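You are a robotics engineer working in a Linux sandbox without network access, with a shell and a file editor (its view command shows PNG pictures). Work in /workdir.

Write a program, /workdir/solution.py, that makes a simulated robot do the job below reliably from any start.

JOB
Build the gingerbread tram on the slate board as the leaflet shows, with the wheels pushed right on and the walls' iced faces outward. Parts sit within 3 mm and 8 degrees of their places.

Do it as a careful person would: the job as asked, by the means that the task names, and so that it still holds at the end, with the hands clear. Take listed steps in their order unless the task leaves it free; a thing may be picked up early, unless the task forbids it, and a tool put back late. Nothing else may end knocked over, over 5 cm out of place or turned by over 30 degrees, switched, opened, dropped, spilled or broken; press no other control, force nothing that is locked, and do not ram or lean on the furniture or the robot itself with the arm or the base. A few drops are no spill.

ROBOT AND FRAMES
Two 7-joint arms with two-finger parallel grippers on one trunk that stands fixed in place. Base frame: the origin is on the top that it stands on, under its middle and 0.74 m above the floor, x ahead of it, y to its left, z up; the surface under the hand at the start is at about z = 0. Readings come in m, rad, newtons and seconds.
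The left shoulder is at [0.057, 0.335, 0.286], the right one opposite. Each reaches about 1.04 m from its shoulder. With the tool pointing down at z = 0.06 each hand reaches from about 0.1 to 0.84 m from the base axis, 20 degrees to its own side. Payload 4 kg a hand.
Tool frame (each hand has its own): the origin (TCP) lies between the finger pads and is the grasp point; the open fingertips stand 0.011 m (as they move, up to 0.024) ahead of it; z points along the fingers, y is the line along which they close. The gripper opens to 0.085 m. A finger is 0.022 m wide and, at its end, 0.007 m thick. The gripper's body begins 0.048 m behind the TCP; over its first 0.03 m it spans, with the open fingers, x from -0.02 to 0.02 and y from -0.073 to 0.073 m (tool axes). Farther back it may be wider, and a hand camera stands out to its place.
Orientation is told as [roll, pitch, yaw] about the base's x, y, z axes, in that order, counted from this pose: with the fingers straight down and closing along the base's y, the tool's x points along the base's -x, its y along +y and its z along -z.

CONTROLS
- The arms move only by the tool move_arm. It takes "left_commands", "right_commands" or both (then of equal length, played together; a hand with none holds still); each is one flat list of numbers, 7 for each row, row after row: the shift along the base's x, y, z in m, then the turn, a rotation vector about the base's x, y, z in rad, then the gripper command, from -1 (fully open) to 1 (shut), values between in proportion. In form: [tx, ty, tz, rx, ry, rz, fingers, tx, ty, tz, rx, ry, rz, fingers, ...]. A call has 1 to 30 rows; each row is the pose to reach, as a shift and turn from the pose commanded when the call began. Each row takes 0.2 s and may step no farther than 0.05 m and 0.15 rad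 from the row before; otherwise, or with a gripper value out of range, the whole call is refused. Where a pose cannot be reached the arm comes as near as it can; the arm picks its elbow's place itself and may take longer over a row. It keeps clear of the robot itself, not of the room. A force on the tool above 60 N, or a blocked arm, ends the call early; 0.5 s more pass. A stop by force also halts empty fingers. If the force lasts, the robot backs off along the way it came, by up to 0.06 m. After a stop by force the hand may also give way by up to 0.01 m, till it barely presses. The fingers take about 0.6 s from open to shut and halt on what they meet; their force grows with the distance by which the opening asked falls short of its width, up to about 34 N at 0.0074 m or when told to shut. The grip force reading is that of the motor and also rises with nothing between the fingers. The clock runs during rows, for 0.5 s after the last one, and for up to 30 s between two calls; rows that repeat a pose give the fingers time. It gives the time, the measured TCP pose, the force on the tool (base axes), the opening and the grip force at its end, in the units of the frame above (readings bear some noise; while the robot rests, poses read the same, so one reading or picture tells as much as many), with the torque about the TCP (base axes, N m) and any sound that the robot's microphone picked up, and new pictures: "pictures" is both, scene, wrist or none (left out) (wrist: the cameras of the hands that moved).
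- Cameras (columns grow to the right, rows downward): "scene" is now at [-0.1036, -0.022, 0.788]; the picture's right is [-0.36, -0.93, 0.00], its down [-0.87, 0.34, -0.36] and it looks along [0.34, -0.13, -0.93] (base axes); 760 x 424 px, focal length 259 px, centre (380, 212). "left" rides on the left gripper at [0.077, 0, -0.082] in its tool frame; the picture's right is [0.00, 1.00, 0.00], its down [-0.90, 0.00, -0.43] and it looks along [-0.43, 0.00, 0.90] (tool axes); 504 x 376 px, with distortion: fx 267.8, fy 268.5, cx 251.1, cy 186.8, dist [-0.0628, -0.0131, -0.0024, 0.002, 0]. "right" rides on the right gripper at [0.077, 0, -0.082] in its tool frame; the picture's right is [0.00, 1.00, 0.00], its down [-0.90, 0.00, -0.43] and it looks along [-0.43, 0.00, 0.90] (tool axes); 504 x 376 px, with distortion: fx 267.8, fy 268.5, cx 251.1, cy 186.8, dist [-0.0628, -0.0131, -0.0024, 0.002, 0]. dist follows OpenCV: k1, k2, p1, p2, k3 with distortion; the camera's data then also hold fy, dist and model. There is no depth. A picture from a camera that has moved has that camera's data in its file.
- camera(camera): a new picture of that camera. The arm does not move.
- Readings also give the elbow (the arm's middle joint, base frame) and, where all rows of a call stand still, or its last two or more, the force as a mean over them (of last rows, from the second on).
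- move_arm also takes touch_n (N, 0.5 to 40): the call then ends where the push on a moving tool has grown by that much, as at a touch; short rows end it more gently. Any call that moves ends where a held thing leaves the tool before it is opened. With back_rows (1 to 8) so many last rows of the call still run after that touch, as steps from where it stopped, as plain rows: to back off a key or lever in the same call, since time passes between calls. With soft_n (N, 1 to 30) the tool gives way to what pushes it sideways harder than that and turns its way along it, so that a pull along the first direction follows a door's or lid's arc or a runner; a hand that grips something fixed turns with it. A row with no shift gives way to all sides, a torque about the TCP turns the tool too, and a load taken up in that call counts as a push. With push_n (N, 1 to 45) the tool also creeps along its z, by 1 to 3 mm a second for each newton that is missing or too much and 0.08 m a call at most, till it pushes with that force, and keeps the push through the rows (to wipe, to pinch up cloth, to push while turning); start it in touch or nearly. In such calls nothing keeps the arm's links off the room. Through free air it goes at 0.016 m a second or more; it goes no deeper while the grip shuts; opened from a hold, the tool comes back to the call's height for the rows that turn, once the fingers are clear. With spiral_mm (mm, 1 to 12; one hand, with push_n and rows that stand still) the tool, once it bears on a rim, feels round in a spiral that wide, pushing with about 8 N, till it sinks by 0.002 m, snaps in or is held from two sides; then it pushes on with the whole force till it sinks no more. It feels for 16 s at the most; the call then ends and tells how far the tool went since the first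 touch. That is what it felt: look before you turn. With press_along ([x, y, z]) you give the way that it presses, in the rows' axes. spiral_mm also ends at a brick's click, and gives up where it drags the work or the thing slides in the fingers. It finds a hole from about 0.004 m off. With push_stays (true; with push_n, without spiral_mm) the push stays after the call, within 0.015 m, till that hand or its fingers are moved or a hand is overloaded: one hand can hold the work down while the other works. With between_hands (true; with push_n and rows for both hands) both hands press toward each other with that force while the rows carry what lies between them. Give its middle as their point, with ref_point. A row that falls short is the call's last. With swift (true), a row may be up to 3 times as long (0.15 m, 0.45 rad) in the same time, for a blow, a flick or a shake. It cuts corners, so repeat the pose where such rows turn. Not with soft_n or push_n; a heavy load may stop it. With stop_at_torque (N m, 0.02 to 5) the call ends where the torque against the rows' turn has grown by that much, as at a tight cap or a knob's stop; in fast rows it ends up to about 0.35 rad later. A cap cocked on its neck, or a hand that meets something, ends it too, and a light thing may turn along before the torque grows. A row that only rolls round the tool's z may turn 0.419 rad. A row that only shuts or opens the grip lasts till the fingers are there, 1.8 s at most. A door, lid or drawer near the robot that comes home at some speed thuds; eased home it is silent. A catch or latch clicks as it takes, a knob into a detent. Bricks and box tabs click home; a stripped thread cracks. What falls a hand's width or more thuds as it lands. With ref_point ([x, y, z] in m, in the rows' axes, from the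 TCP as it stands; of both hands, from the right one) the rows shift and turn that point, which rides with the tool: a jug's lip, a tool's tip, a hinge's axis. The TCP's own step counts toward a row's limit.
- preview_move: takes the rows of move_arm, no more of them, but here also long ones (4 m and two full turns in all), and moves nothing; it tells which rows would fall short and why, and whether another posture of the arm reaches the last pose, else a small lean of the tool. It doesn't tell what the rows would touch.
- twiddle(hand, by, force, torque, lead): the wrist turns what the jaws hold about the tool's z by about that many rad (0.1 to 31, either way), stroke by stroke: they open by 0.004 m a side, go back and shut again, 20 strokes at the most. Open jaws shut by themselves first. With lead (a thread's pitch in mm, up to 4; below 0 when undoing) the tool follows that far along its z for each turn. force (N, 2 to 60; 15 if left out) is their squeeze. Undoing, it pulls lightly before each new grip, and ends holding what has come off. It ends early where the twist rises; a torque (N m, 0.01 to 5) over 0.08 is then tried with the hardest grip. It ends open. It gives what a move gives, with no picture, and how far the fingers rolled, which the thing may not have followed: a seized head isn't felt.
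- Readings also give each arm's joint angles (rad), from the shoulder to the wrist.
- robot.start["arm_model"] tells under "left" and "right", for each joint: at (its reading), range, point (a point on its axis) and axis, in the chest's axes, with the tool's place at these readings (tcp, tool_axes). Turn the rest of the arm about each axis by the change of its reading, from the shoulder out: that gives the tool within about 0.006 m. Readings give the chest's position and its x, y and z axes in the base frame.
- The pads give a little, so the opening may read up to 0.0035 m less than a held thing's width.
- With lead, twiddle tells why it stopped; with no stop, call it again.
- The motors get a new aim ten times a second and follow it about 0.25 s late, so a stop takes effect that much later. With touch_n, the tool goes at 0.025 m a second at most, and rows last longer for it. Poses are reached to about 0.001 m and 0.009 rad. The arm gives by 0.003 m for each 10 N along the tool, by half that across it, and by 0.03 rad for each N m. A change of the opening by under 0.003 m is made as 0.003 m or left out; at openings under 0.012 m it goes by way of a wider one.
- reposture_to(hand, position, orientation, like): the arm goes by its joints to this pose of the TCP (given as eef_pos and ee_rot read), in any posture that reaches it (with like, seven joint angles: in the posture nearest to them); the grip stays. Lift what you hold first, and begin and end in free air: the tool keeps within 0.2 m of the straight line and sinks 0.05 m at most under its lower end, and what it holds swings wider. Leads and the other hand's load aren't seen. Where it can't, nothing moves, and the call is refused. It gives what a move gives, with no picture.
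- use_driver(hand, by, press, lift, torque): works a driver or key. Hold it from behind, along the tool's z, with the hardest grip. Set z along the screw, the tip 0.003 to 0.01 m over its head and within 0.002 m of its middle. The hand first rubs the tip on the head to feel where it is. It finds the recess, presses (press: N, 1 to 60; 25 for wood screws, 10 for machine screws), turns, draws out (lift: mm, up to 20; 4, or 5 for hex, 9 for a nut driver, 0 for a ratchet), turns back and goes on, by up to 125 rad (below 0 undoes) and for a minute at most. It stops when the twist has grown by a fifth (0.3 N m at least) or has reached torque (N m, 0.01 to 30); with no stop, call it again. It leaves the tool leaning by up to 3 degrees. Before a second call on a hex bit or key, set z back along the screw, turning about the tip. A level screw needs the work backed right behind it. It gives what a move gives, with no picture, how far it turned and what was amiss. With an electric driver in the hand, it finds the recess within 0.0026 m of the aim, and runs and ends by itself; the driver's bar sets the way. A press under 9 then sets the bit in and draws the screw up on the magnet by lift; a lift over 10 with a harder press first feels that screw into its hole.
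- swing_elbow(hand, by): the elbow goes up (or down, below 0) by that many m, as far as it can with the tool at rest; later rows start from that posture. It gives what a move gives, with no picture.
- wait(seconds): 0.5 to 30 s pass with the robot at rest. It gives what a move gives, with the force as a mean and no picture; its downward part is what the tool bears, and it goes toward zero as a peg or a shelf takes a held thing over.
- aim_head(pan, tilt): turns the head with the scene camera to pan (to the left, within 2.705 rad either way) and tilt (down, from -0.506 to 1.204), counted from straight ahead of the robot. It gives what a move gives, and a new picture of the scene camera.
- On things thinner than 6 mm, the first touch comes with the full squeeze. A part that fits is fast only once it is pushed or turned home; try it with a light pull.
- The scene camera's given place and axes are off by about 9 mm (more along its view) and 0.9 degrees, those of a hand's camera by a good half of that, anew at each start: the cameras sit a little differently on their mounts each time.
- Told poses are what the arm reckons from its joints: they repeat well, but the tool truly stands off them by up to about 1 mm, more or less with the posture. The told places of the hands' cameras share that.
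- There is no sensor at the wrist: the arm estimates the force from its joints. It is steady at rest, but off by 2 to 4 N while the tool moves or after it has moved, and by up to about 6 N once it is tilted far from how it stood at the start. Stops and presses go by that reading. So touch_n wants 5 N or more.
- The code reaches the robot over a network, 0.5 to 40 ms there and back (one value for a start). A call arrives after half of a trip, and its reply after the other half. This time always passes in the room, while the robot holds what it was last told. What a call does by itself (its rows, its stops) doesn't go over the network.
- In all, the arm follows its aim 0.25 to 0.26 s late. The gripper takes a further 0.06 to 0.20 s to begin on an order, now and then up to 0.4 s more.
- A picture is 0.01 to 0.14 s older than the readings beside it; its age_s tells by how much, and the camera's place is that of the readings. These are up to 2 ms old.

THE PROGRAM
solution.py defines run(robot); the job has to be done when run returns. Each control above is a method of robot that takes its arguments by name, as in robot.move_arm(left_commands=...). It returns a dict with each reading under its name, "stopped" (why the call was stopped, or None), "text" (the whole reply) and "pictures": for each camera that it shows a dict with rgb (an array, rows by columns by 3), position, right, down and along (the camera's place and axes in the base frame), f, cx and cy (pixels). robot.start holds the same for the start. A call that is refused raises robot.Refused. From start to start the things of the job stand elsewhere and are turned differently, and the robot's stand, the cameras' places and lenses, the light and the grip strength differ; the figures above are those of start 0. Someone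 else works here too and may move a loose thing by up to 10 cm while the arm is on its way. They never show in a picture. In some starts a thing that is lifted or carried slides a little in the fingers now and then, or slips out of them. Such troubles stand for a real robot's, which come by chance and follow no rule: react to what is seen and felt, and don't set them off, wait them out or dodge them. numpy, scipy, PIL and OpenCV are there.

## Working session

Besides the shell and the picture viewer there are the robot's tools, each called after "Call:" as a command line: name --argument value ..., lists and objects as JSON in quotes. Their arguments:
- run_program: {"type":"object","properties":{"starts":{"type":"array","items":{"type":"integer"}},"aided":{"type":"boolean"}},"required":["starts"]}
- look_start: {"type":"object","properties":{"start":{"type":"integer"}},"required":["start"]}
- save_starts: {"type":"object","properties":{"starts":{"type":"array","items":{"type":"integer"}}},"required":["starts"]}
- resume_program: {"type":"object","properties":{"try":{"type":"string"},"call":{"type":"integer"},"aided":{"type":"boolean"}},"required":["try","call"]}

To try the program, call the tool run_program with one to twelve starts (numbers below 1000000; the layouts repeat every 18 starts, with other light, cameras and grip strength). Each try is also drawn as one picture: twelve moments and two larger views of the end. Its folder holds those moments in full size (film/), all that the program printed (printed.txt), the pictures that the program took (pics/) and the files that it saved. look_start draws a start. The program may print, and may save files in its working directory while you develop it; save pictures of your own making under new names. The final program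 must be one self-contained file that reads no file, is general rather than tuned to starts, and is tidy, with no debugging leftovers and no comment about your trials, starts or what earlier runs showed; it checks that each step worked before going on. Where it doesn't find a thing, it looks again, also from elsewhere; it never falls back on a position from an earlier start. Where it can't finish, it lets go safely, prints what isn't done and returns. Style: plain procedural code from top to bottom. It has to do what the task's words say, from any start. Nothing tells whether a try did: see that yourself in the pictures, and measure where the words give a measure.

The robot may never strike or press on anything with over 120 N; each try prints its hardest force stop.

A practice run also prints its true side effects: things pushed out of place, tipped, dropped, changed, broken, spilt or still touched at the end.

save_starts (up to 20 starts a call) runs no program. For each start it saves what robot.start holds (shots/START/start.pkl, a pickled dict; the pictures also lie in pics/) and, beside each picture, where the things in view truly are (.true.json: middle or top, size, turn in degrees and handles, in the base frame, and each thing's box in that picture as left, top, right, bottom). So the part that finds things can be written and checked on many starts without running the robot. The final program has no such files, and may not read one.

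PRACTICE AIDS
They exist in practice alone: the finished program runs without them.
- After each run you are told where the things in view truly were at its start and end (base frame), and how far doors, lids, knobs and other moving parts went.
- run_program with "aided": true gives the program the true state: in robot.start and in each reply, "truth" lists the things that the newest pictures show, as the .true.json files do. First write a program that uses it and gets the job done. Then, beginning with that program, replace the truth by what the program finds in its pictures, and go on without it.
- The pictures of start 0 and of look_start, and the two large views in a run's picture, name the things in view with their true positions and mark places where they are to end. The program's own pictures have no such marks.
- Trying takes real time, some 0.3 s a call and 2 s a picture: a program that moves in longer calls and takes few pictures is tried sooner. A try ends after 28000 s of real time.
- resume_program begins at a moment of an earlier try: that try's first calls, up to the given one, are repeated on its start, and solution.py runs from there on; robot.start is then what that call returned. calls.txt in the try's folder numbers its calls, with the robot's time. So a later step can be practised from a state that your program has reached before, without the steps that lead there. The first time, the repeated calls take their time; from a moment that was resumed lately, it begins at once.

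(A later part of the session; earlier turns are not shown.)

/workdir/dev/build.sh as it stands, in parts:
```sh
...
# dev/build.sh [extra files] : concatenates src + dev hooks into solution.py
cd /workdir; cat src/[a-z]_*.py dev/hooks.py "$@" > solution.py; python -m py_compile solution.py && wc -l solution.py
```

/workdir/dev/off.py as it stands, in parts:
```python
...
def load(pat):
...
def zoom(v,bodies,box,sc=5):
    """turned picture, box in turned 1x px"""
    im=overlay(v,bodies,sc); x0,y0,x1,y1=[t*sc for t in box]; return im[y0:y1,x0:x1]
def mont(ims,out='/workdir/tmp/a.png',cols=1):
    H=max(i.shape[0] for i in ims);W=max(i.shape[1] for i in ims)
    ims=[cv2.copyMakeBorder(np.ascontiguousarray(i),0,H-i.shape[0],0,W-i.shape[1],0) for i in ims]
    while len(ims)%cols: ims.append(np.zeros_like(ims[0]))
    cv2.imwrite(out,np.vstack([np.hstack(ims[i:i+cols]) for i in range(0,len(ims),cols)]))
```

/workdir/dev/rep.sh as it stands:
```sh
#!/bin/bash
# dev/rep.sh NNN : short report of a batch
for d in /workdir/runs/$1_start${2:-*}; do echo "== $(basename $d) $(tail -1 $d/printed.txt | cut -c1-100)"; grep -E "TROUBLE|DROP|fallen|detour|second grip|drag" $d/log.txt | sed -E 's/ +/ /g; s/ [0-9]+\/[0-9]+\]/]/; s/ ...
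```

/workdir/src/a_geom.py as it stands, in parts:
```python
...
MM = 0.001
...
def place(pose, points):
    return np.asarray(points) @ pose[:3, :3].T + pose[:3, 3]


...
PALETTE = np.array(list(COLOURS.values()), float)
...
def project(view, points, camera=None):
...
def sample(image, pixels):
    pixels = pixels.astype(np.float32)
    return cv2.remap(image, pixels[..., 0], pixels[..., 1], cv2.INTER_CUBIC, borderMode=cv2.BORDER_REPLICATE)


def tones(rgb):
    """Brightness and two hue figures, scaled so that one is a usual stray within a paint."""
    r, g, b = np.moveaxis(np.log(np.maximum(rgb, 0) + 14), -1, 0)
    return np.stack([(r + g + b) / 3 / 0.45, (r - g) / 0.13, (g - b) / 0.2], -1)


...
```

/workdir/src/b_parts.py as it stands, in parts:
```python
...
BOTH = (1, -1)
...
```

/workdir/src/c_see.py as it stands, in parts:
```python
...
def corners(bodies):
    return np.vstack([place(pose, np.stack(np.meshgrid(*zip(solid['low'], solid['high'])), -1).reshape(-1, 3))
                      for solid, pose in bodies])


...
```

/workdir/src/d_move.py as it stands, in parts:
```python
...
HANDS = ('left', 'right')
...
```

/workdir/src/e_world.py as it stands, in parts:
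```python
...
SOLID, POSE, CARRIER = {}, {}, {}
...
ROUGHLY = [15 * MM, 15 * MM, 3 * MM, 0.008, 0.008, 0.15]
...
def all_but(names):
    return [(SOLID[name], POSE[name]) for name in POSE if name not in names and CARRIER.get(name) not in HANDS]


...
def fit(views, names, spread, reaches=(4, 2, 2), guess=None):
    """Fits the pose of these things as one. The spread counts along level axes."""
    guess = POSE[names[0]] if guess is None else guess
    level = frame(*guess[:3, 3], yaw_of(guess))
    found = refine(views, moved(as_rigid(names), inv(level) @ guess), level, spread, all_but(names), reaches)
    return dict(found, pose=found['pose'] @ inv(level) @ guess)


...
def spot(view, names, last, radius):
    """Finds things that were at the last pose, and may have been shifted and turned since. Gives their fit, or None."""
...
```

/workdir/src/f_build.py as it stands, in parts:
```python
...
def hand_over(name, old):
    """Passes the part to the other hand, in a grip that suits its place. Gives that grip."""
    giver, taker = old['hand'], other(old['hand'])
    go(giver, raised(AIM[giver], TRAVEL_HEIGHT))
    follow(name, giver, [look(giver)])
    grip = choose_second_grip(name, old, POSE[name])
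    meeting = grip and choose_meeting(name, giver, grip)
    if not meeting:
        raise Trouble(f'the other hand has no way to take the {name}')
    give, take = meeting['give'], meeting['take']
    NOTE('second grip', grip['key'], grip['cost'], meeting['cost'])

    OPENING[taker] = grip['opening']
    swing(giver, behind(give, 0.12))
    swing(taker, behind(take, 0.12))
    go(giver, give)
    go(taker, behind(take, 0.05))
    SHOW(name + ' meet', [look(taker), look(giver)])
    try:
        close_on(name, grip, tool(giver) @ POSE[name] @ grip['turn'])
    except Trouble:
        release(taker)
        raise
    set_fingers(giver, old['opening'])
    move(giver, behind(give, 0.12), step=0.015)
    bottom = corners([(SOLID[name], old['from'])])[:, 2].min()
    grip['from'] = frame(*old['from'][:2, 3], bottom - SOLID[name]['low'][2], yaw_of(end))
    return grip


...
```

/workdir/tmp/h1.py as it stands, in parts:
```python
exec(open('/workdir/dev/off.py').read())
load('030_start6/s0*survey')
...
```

```bash
cd /workdir && cat > dev/names.py <<'EOF'
import dis,sys,builtins,types
src=open(sys.argv[1]).read(); g={}; code=compile(src,'s','exec'); exec(code,g); used=set()
def walk(c):
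    for i in dis.get_instructions(c):
        if i.opname in('LOAD_GLOBAL','LOAD_NAME'):
            used.add(i.argval)
            if i.argval not in g and not hasattr(builtins,i.argval): print('UNDEFINED',i.argval,'in',c.co_name)
    for k in c.co_consts:
        if isinstance(k,types.CodeType): walk(k)
walk(code)
print('unused:',[n for n in g if n not in used and not n.startswith('__') and n not in('run','restore')])
EOF
sed -i 's/python -m py_compile solution.py/python dev\/names.py solution.py/' dev/build.sh; sed -i "s/SOLID\[name\]\['low'\]\[2\], yaw_of(end))/SOLID[name]['low'][2], yaw_of(POSE['board'] @ PLACE[name]))/" src/f_build.py; dev/build.sh dev/x7.py; dev/rep.sh 034; grep -A12 "DROP wheel 4" runs/034_start10/log.txt | cut -c1-200; grep -E "short|wheel 4" runs/034_start10/log.txt | cut -c1-150 | tail -32
```

```text
unused: []
1650 solution.py
== 034_start10 Not done: wheel 4, floor, end wall 1, end wall 2, side wall 1, side wall 2, roof, sign 1, sign 2, pa
[65] detour
[67] detour by rows
[70] detour
[72] detour by rows
[112] DROP wheel 1 move_arm [ 334.2 -159.4 81.3] board [31.58 46.93 80.88]
[112] TROUBLE wheel 1 the held thing left the tool (harness)
[142] fallen wheel 1 [ 357.7 -186.15 33. ] [(0.83, 96), (0.84, 96), (0.84, 109), (0.64, 77)] [ 357.72 -188.83 27.2 2460.21 -1570.58 401.17]
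[194] DROP wheel 2 move_arm [ 359.4 -217.5 47.3] board [-32.37 45.69 46.93]
[194] TROUBLE wheel 2 the held thing left the tool (harness)
[256] DROP wheel 4 reposture_to [ 448.6 -195.2 269.6] board [-45.43 -45.13 269.19]
[256] TROUBLE wheel 4 the held thing left the tool (harness)
[284] fallen wheel 4 [ 426.72 -131.2 33. ] [(0.54, 64), (0.51, 69), (0.59, 75), (0.44, 60)] [ 429.95 -131.85 27.65 2188.92 -1771.79 1094.82]
[289] TROUBLE wheel 4 the wheel 4 is not where it was seen
[318] fallen wheel 4 [ 426.3 -130.52 33. ] [(0.65, 117), (0.58, 110), (0.44, 63), (0.52, 72)] [ 429.66 -131.94 28.28 -2349.87 1804.56 -646.34]
[324] TROUBLE wheel 4 the wheel 4 is not where it was seen
[354] fallen wheel 4 [ 426.2 -130.77 33. ] [(0.62, 109), (0.47, 68), (0.58, 109), (0.44, 67)] [ 428.94 -131.91 27.7 -1676.14 979.25 1027.07]
[360] TROUBLE wheel 4 the wheel 4 is not where it was seen
[390] fallen wheel 4 [ 426.5 -129.95 33. ] [(0.72, 85), (0.55, 78), (0.58, 80), (0.66, 91)] [ 430.36 -131.25 27.46 -1329.91 -2262.08 -973.22]
[395] TROUBLE wheel 4 the wheel 4 is not where it was seen
== 034_start13 NameError: name 'end' is not defined
[192] DROP wheel 4 move_arm [ 359.5 -115.3 235.7] board [-52. -47.72 235.75]
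[192] TROUBLE wheel 4 the held thing left the tool (harness)
[222] fallen wheel 4 [ 340.62 -123.05 27. ] [(0.76, 81), (0.66, 79), (0.64, 75), (0.74, 78)] [ 338.79 -125.03 27.12 -52.59 -712.05 -2367.81]
[260] TROUBLE floor the floor has been moved
[268] TROUBLE floor the floor has been moved
[354] DROP end wall 2 move_arm [ 229.9 -150. 208.5] board [-68.99 85.37 208.3 ]
[354] TROUBLE end wall 2 the held thing left the tool (harness)
[375] fallen end wall 2 [ 126.65 -176.5 3. ] [(0.63, 431), (0.77, 393), (0.67, 459), (0.83, 432)] [ 124.62 -166.68 36.97 2146.67 148.78 -2141.12]
[388] second grip ('right', 1, 0, 0, 0, 0) 0.840 1.034
== 034_start17 NameError: name 'end' is not defined
[107] DROP wheel 2 reposture_to [298. 73. 270.] board [ 85.16 29.38 269.88]
[107] TROUBLE wheel 2 the held thing left the tool (harness)
[147] fallen wheel 2 [284.12 64.12 21. ] [(0.98, 198), (0.98, 211), (0.99, 199), (0.98, 198)] [ 283.91 64.65 19.22 1509.15 -432.28 -410.01]
[153] TROUBLE wheel 2 the wheel 2 is not where it was seen
[193] fallen wheel 2 [284.12 65.62 21. ] [(0.99, 202), (0.97, 198), (0.99, 201), (0.98, 203)] [ 284.1 64.62 19.14 85.67 2193.61 -2244.24]
[199] TROUBLE wheel 2 the wheel 2 is not where it was seen
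[239] fallen wheel 2 [284.12 65.62 21. ] [(0.98, 199), (0.99, 201), (0.97, 189), (0.99, 202)] [ 284.28 64.59 19. -63.66 2166.03 -2168.48]
[253] second grip ('right', 0, 10, 0, 8.3, 180) 0.947 1.106
[256 566/461] DROP wheel 4 reposture_to [ 448.6 -195.2  269.6] board [-45.43 -45.13 269.19]
[256 566/461] TROUBLE wheel 4 the held thing left the tool (harness)
[271 586/484] stray [ 426.72 -132.7    39.  ] 0.274 [4 0 1 3 2]
[271 586/484] stray [ 254.85 -379.57    9.  ] 0.065 [3 4 1 0 2]
[284 601/501] stray [ 426.72 -131.2    33.  ] 0.361 [3 4 2 0 1]
[284 601/506] fallen wheel 4 [ 426.72 -131.2    33.  ] [(0.54, 64), (0.51, 69), (0.59, 75), (0.44, 60), (0.43, 60), (0.53, 98), (0.5, 78), (0.54, 70), (0.46, 61), (0.62, 109), (0.55, 90)] [  429.95  -
[284 601/506]   shows wheel 4 0.632
[284 601/508] grip wheel 4 ('right', 0, 8, 15, 8.3, 180) 1.693 True [ 0.   11.64 11.36]
[289 617/517]   spot wheel 4 [  -1.54   -0.48    1.4     1.08   62.67 -175.77] 0.411 30
[289 617/517] TROUBLE wheel 4 the wheel 4 is not where it was seen
[305 638/538] stray [ 424.8  -129.02   33.  ] 0.269 [4 1 0 3 2]
[305 638/538] stray [ 252.93 -379.02    9.  ] 0.058 [3 4 0 1 2]
[318 653/555] stray [ 426.3  -130.52   33.  ] 0.376 [3 4 2 0 1]
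[68 192/119] short [-40.28  18.03  -8.     6.16   1.73  14.82]
[69 192/119] short [-40.78  18.13  -8.     2.9   -3.4   14.81]
[73 200/124] short [ -54.28   20.31  -10.7     3.57   -0.49 -119.58]
[74 201/124] short [ -54.78   20.51  -10.9     3.11   -1.82 -120.58]
[240 532/429] grip wheel 4 ('right', 0, 8, 0, 8.3, 180) 1.485 True [ 0.    8.3  16.49]
[248 550/446] part wheel 4 [ -0.09  -0.2    0.32 -12.73  -0.49  -3.3 ] 0.865 128 z 0.788
[256 566/461] DROP wheel 4 reposture_to [ 448.6 -195.2  269.6] board [-45.43 -45.13 269.19]
[256 566/461] TROUBLE wheel 4 the held thing left the tool (harness)
[284 601/506] fallen wheel 4 [ 426.72 -131.2    33.  ] [(0.54, 64), (0.51, 69), (0.59, 75), (0.44, 60), (0.43, 60), (0.53, 98), (0.5, 78), (0.54, 70),
[284 601/506]   shows wheel 4 0.632
[284 601/508] grip wheel 4 ('right', 0, 8, 15, 8.3, 180) 1.693 True [ 0.   11.64 11.36]
[289 617/517]   spot wheel 4 [  -1.54   -0.48    1.4     1.08   62.67 -175.77] 0.411 30
[289 617/517] TROUBLE wheel 4 the wheel 4 is not where it was seen
[318 653/561] fallen wheel 4 [ 426.3  -130.52   33.  ] [(0.65, 117), (0.58, 110), (0.44, 63), (0.52, 72), (0.56, 96), (0.5, 64), (0.6, 125), (0.56, 77
[318 653/561]   shows wheel 4 0.624
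[318 653/563] grip wheel 4 ('left', 0, 8, 0, 8.3, 180) 1.931 True [ 0.    8.3  10.99]
[324 679/577]   spot wheel 4 [  -2.04    2.95    0.73    0.48   52.97 -148.53] 0.488 21
[324 679/577] TROUBLE wheel 4 the wheel 4 is not where it was seen
[354 724/619] fallen wheel 4 [ 426.2  -130.77   33.  ] [(0.62, 109), (0.47, 68), (0.58, 109), (0.44, 67), (0.57, 100), (0.47, 71), (0.54, 75), (0.61, 
[354 724/619]   shows wheel 4 0.642
[354 724/621] grip wheel 4 ('left', 0, 8, 15, 8.3, 180) 1.895 True [ 0.   11.64 11.36]
[360 747/634]   spot wheel 4 [  -1.1     2.     -0.52    0.69   36.85 -123.71] 0.466 34
[360 747/634] TROUBLE wheel 4 the wheel 4 is not where it was seen
[390 790/676] fallen wheel 4 [ 426.5  -129.95   33.  ] [(0.72, 85), (0.55, 78), (0.58, 80), (0.66, 91), (0.57, 112), (0.56, 106), (0.49, 69), (0.54, 9
[390 790/676]   shows wheel 4 0.635
[390 790/677] grip wheel 4 ('right', 0, 0, 15, 8.3, 180) 1.780 True [ 0.   11.64 11.36]
[395 804/685]   spot wheel 4 [   0.29   -1.15   -0.34   -0.75  -71.8  -172.38] 0.400 30
[395 804/686] TROUBLE wheel 4 the wheel 4 is not where it was seen
```

```bash
cd /workdir && cat > dev/fz.py <<'EOF'
# dev/fz.py out pat:name[:k] ... : zoomed crops around the named part (raw left, overlay right)
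exec(open('/workdir/dev/off.py').read())
ims=[]
for a in sys.argv[1:]:
    pat,name,*r=a.split(':'); name=name.replace('_',' '); vs=load(pat)
    P=POSE[name] if CARRIER.get(name) not in HANDS else None
    for v in ([vs[int(k)] for k in r[0]] if r else vs[:2]):
        Q=P if P is not None else v['tools'][CARRIER[name]][0]@POSE[name]
        if len(r)>1: c=np.array(eval(r[1]))*MM; pts=c+np.array(list(itertools.product(BOTH,BOTH,BOTH)))*0.02
        else: pts=corners([(SOLID[name],Q)])
        px=project(v,pts); px=np.array([503,375])-px; c=px.mean(0); h=int(max(np.ptp(px,axis=0).max()*0.8,30)); sc=max(2,int(round(150/h)))
        x0,y0=int(np.clip(c[0]-h,0,max(0,504-2*h))),int(np.clip(c[1]-h,0,max(0,376-2*h)))
        for B in ([],all_but([name])+[(SOLID[name],Q)]):
            ims.append(cv2.resize(np.ascontiguousarray(zoom(v,B,(x0,y0,x0+2*h,y0+2*h),sc)),(300,300),interpolation=cv2.INTER_AREA))
mont(ims,cols=4)
EOF
ls runs/034_start10/*wheel_4* runs/034_start17/*wheel_2* | grep pkl | tr '\n' ' '; python dev/fz.py '034_start10/s284_wheel_4_fallen:wheel_4' '034_start10/s318_wheel_4_fallen:wheel_4' '034_start17/s147_wheel_2_fallen:wheel_2'  '034_start17/s152_wheel_2_unseen:wheel_2:0'  '034_start10/s288_wheel_4_unseen:wheel_4:0'; grep -B1 -A3 "spot wheel 2" runs/034_start17/log.txt | cut -c1-150 | head -20
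```

```text
runs/034_start10/s248_wheel_4_pick.pkl runs/034_start10/s257_wheel_4_trouble.pkl runs/034_start10/s271_wheel_4_wide.pkl runs/034_start10/s284_wheel_4_close.pkl runs/034_start10/s284_wheel_4_fallen.pkl runs/034_start10/s289_wheel_4_unseen.pkl runs/034_start10/s290_wheel_4_trouble.pkl runs/034_start10/s305_wheel_4_wide.pkl runs/034_start10/s318_wheel_4_close.pkl runs/034_start10/s318_wheel_4_fallen.pkl runs/034_start10/s324_wheel_4_unseen.pkl runs/034_start10/s325_wheel_4_trouble.pkl runs/034_start10/s341_wheel_4_wide.pkl runs/034_start10/s354_wheel_4_close.pkl runs/034_start10/s354_wheel_4_fallen.pkl runs/034_start10/s360_wheel_4_unseen.pkl runs/034_start10/s361_wheel_4_trouble.pkl runs/034_start10/s377_wheel_4_wide.pkl runs/034_start10/s390_wheel_4_close.pkl runs/034_start10/s390_wheel_4_fallen.pkl runs/034_start10/s395_wheel_4_unseen.pkl runs/034_start10/s396_wheel_4_trouble.pkl runs/034_start17/s099_wheel_2_pick.pkl runs/034_start17/s108_wheel_2_trouble.pkl runs/034_start17/s133_wheel_2_wide.pkl runs/034_start17/s147_wheel_2_close.pkl runs/034_start17/s147_wheel_2_fallen.pkl runs/034_start17/s153_wheel_2_unseen.pkl runs/034_start17/s154_wheel_2_trouble.pkl runs/034_start17/s179_wheel_2_wide.pkl runs/034_start17/s193_wheel_2_close.pkl runs/034_start17/s193_wheel_2_fallen.pkl runs/034_start17/s199_wheel_2_unseen.pkl runs/034_start17/s200_wheel_2_trouble.pkl runs/034_start17/s225_wheel_2_wide.pkl runs/034_start17/s239_wheel_2_close.pkl runs/034_start17/s239_wheel_2_fallen.pkl runs/034_start17/s247_wheel_2_pick.pkl runs/034_start17/s259_wheel_2_meet.pkl [147 361/237] grip wheel 2 ('left', 0, 12, 270, 0, 180) 3.003 False [ -0.   -19.99  -0.  ]
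[153 393/255]   spot wheel 2 [ 1.4   2.99 -1.52 -2.34 29.04 -1.53] 0.959 117
[153 393/255]   shows wheel 2 0.473
[153 393/255] TROUBLE wheel 2 the wheel 2 is not where it was seen
[166 424/276] short [ -50.48 -110.53   -0.9     3.05    1.93   -1.63]
--
[193 470/340] grip wheel 2 ('left', 0, 15, 90, 0, 180) 3.083 False [ 0.   20.49  0.  ]
[199 508/361]   spot wheel 2 [-2.36 -3.64 -0.31 -2.58 27.13 -5.14] 0.952 118
[199 508/361]   shows wheel 2 0.470
[199 508/361] TROUBLE wheel 2 the wheel 2 is not where it was seen
[212 538/382] short [ -52.58 -116.43   -1.      4.36    2.44   -2.63]
--
[239 586/444] grip wheel 2 ('left', 0, 13, 90, 0, 0) 3.015 False [ 0.   19.99  0.  ]
[245 624/464]   spot wheel 2 [ 0.2  -2.09 -1.03  0.47 -5.02  1.  ] 0.976 120
[245 624/464]   shows wheel 2 0.853
[247 626/466] part wheel 2 [-0.11  0.11  0.06  1.54 -0.45 12.14] 0.929 249 z 20.005
[250 630/468] width 26.900 9.700 [-0.3, 0.1, 0.7]Traceback (most recent call last):
  File "/workdir/dev/fz.py", line 5, in <module>
    pat,name,*r=a.split(':'); name=name.replace('_',' '); vs=load(pat)
                                                             ~~~~^^^^^
  File "<string>", line 6, in load
IndexError: list index out of range
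```

View /workdir/tmp/a.png

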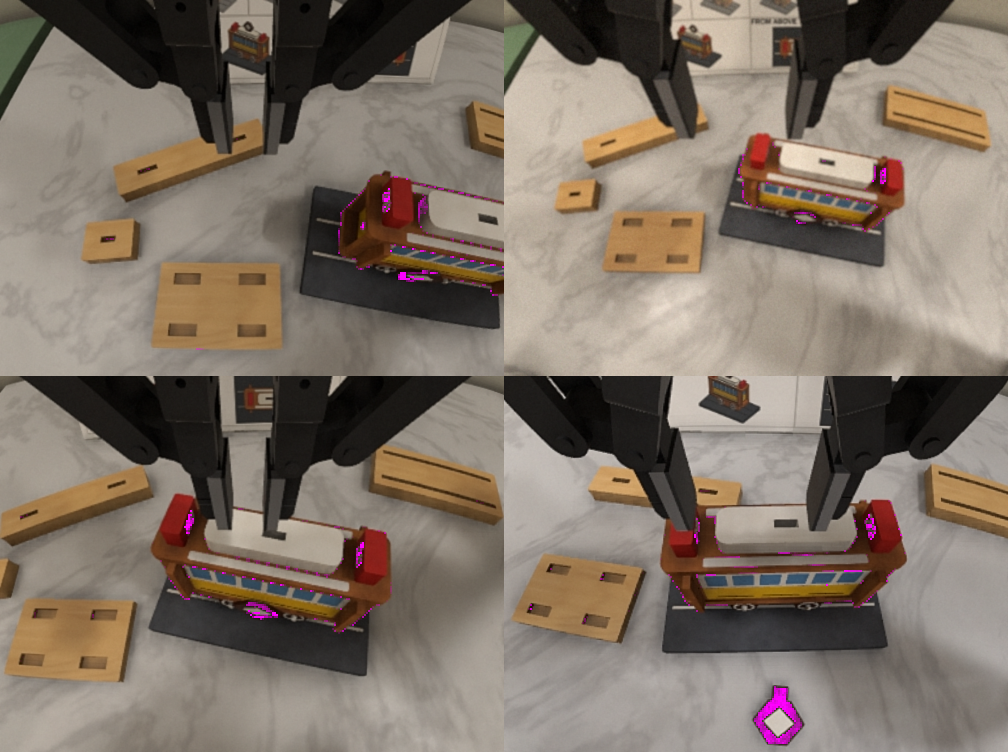

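```bash
cd /workdir && python dev/fz.py '034_start10/s284_wheel_4_fallen:wheel_4' '034_start10/s318_wheel_4_fallen:wheel_4' '034_start17/s147_wheel_2_fallen:wheel_2'  '034_start17/s153_wheel_2_unseen:wheel_2:0'  '034_start10/s289_wheel_4_unseen:wheel_4:0'
```

```text
(no output)
```

View /workdir/tmp/a.png

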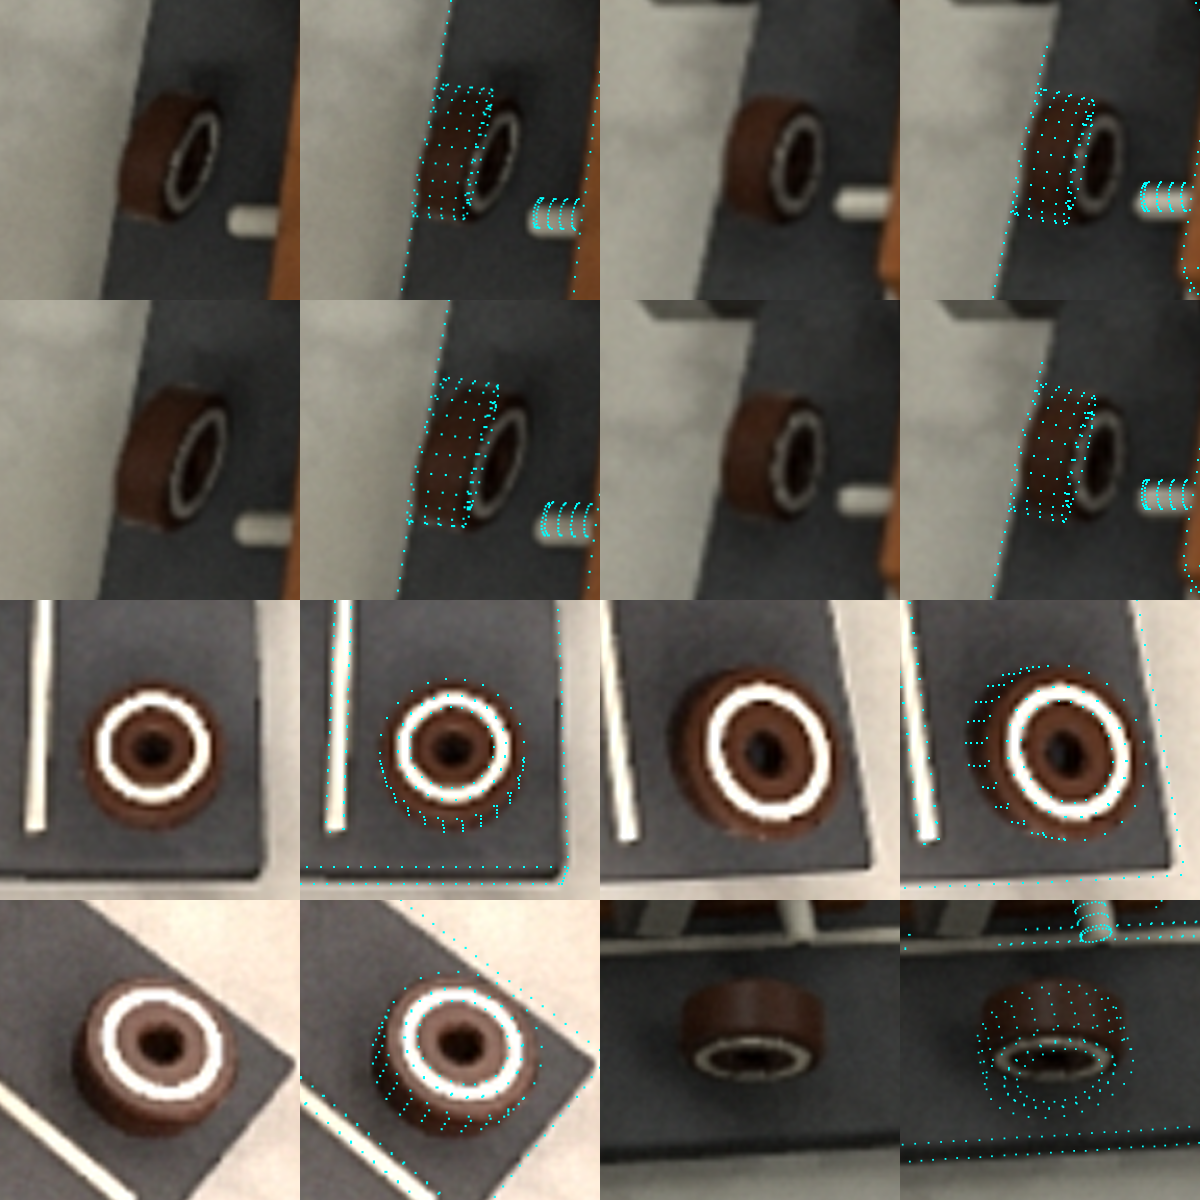

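```bash
cd /workdir && cat > tmp/q1.py <<'EOF'
exec(open('/workdir/dev/off.py').read())
vs=load('034_start17/s153_wheel_2_unseen'); v=vs[0]; name='wheel 2'
f=spot(v,[name],POSE[name],0.13)
f=fit([v],[name],ROUGHLY,(8,4,2,2))
px=project(v,place(f['pose'],[[12,5.3,0],[0,5.3,12],[12,-5.3,0],[0,-5.3,12],[25,0,0],[0,0,25]]*np.array(MM)))
print(sample(v['raw'].astype(np.float32),px[None])[0].round(), sample(v['rgb'],px[None])[0].round())
print(tones(sample(v['rgb'],px[None])[0]).round(1), tones(PALETTE[[4,6]]))
print(np.percentile(v['raw'].reshape(-1,3),[50,75,95],axis=0))
mont([v['raw'][::-1,::-1,::-1], np.clip(v['rgb'],0,255).astype(np.uint8)[::-1,::-1,::-1]],cols=2)
EOF
python tmp/q1.py
```

```text
  spot wheel 2 [ 1.4   2.99 -1.52 -2.34 29.04 -1.53] 0.959 117
  shows wheel 2 0.473
[[131.  99.  90.]
 [133. 105.  91.]
 [ 31.  18.  13.]
 [175. 150. 138.]
 [ 94.  89.  86.]
 [240. 222. 207.]] [[ 96.  80.  80.]
 [ 97.  85.  82.]
 [ 23.  15.  12.]
 [129. 121. 124.]
 [ 69.  72.  77.]
 [176. 180. 185.]]
[[10.2  1.2 -0. ]
 [10.3  0.9  0.2]
 [ 7.6  1.9  0.5]
 [11.   0.4 -0.1]
 [ 9.9 -0.3 -0.3]
 [11.7 -0.1 -0.1]] [[ 9.4   2.72  1.19]
 [ 9.76 -0.19 -0.24]]
[[211. 188. 170.]
 [250. 228. 208.]
 [255. 253. 231.]]
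```

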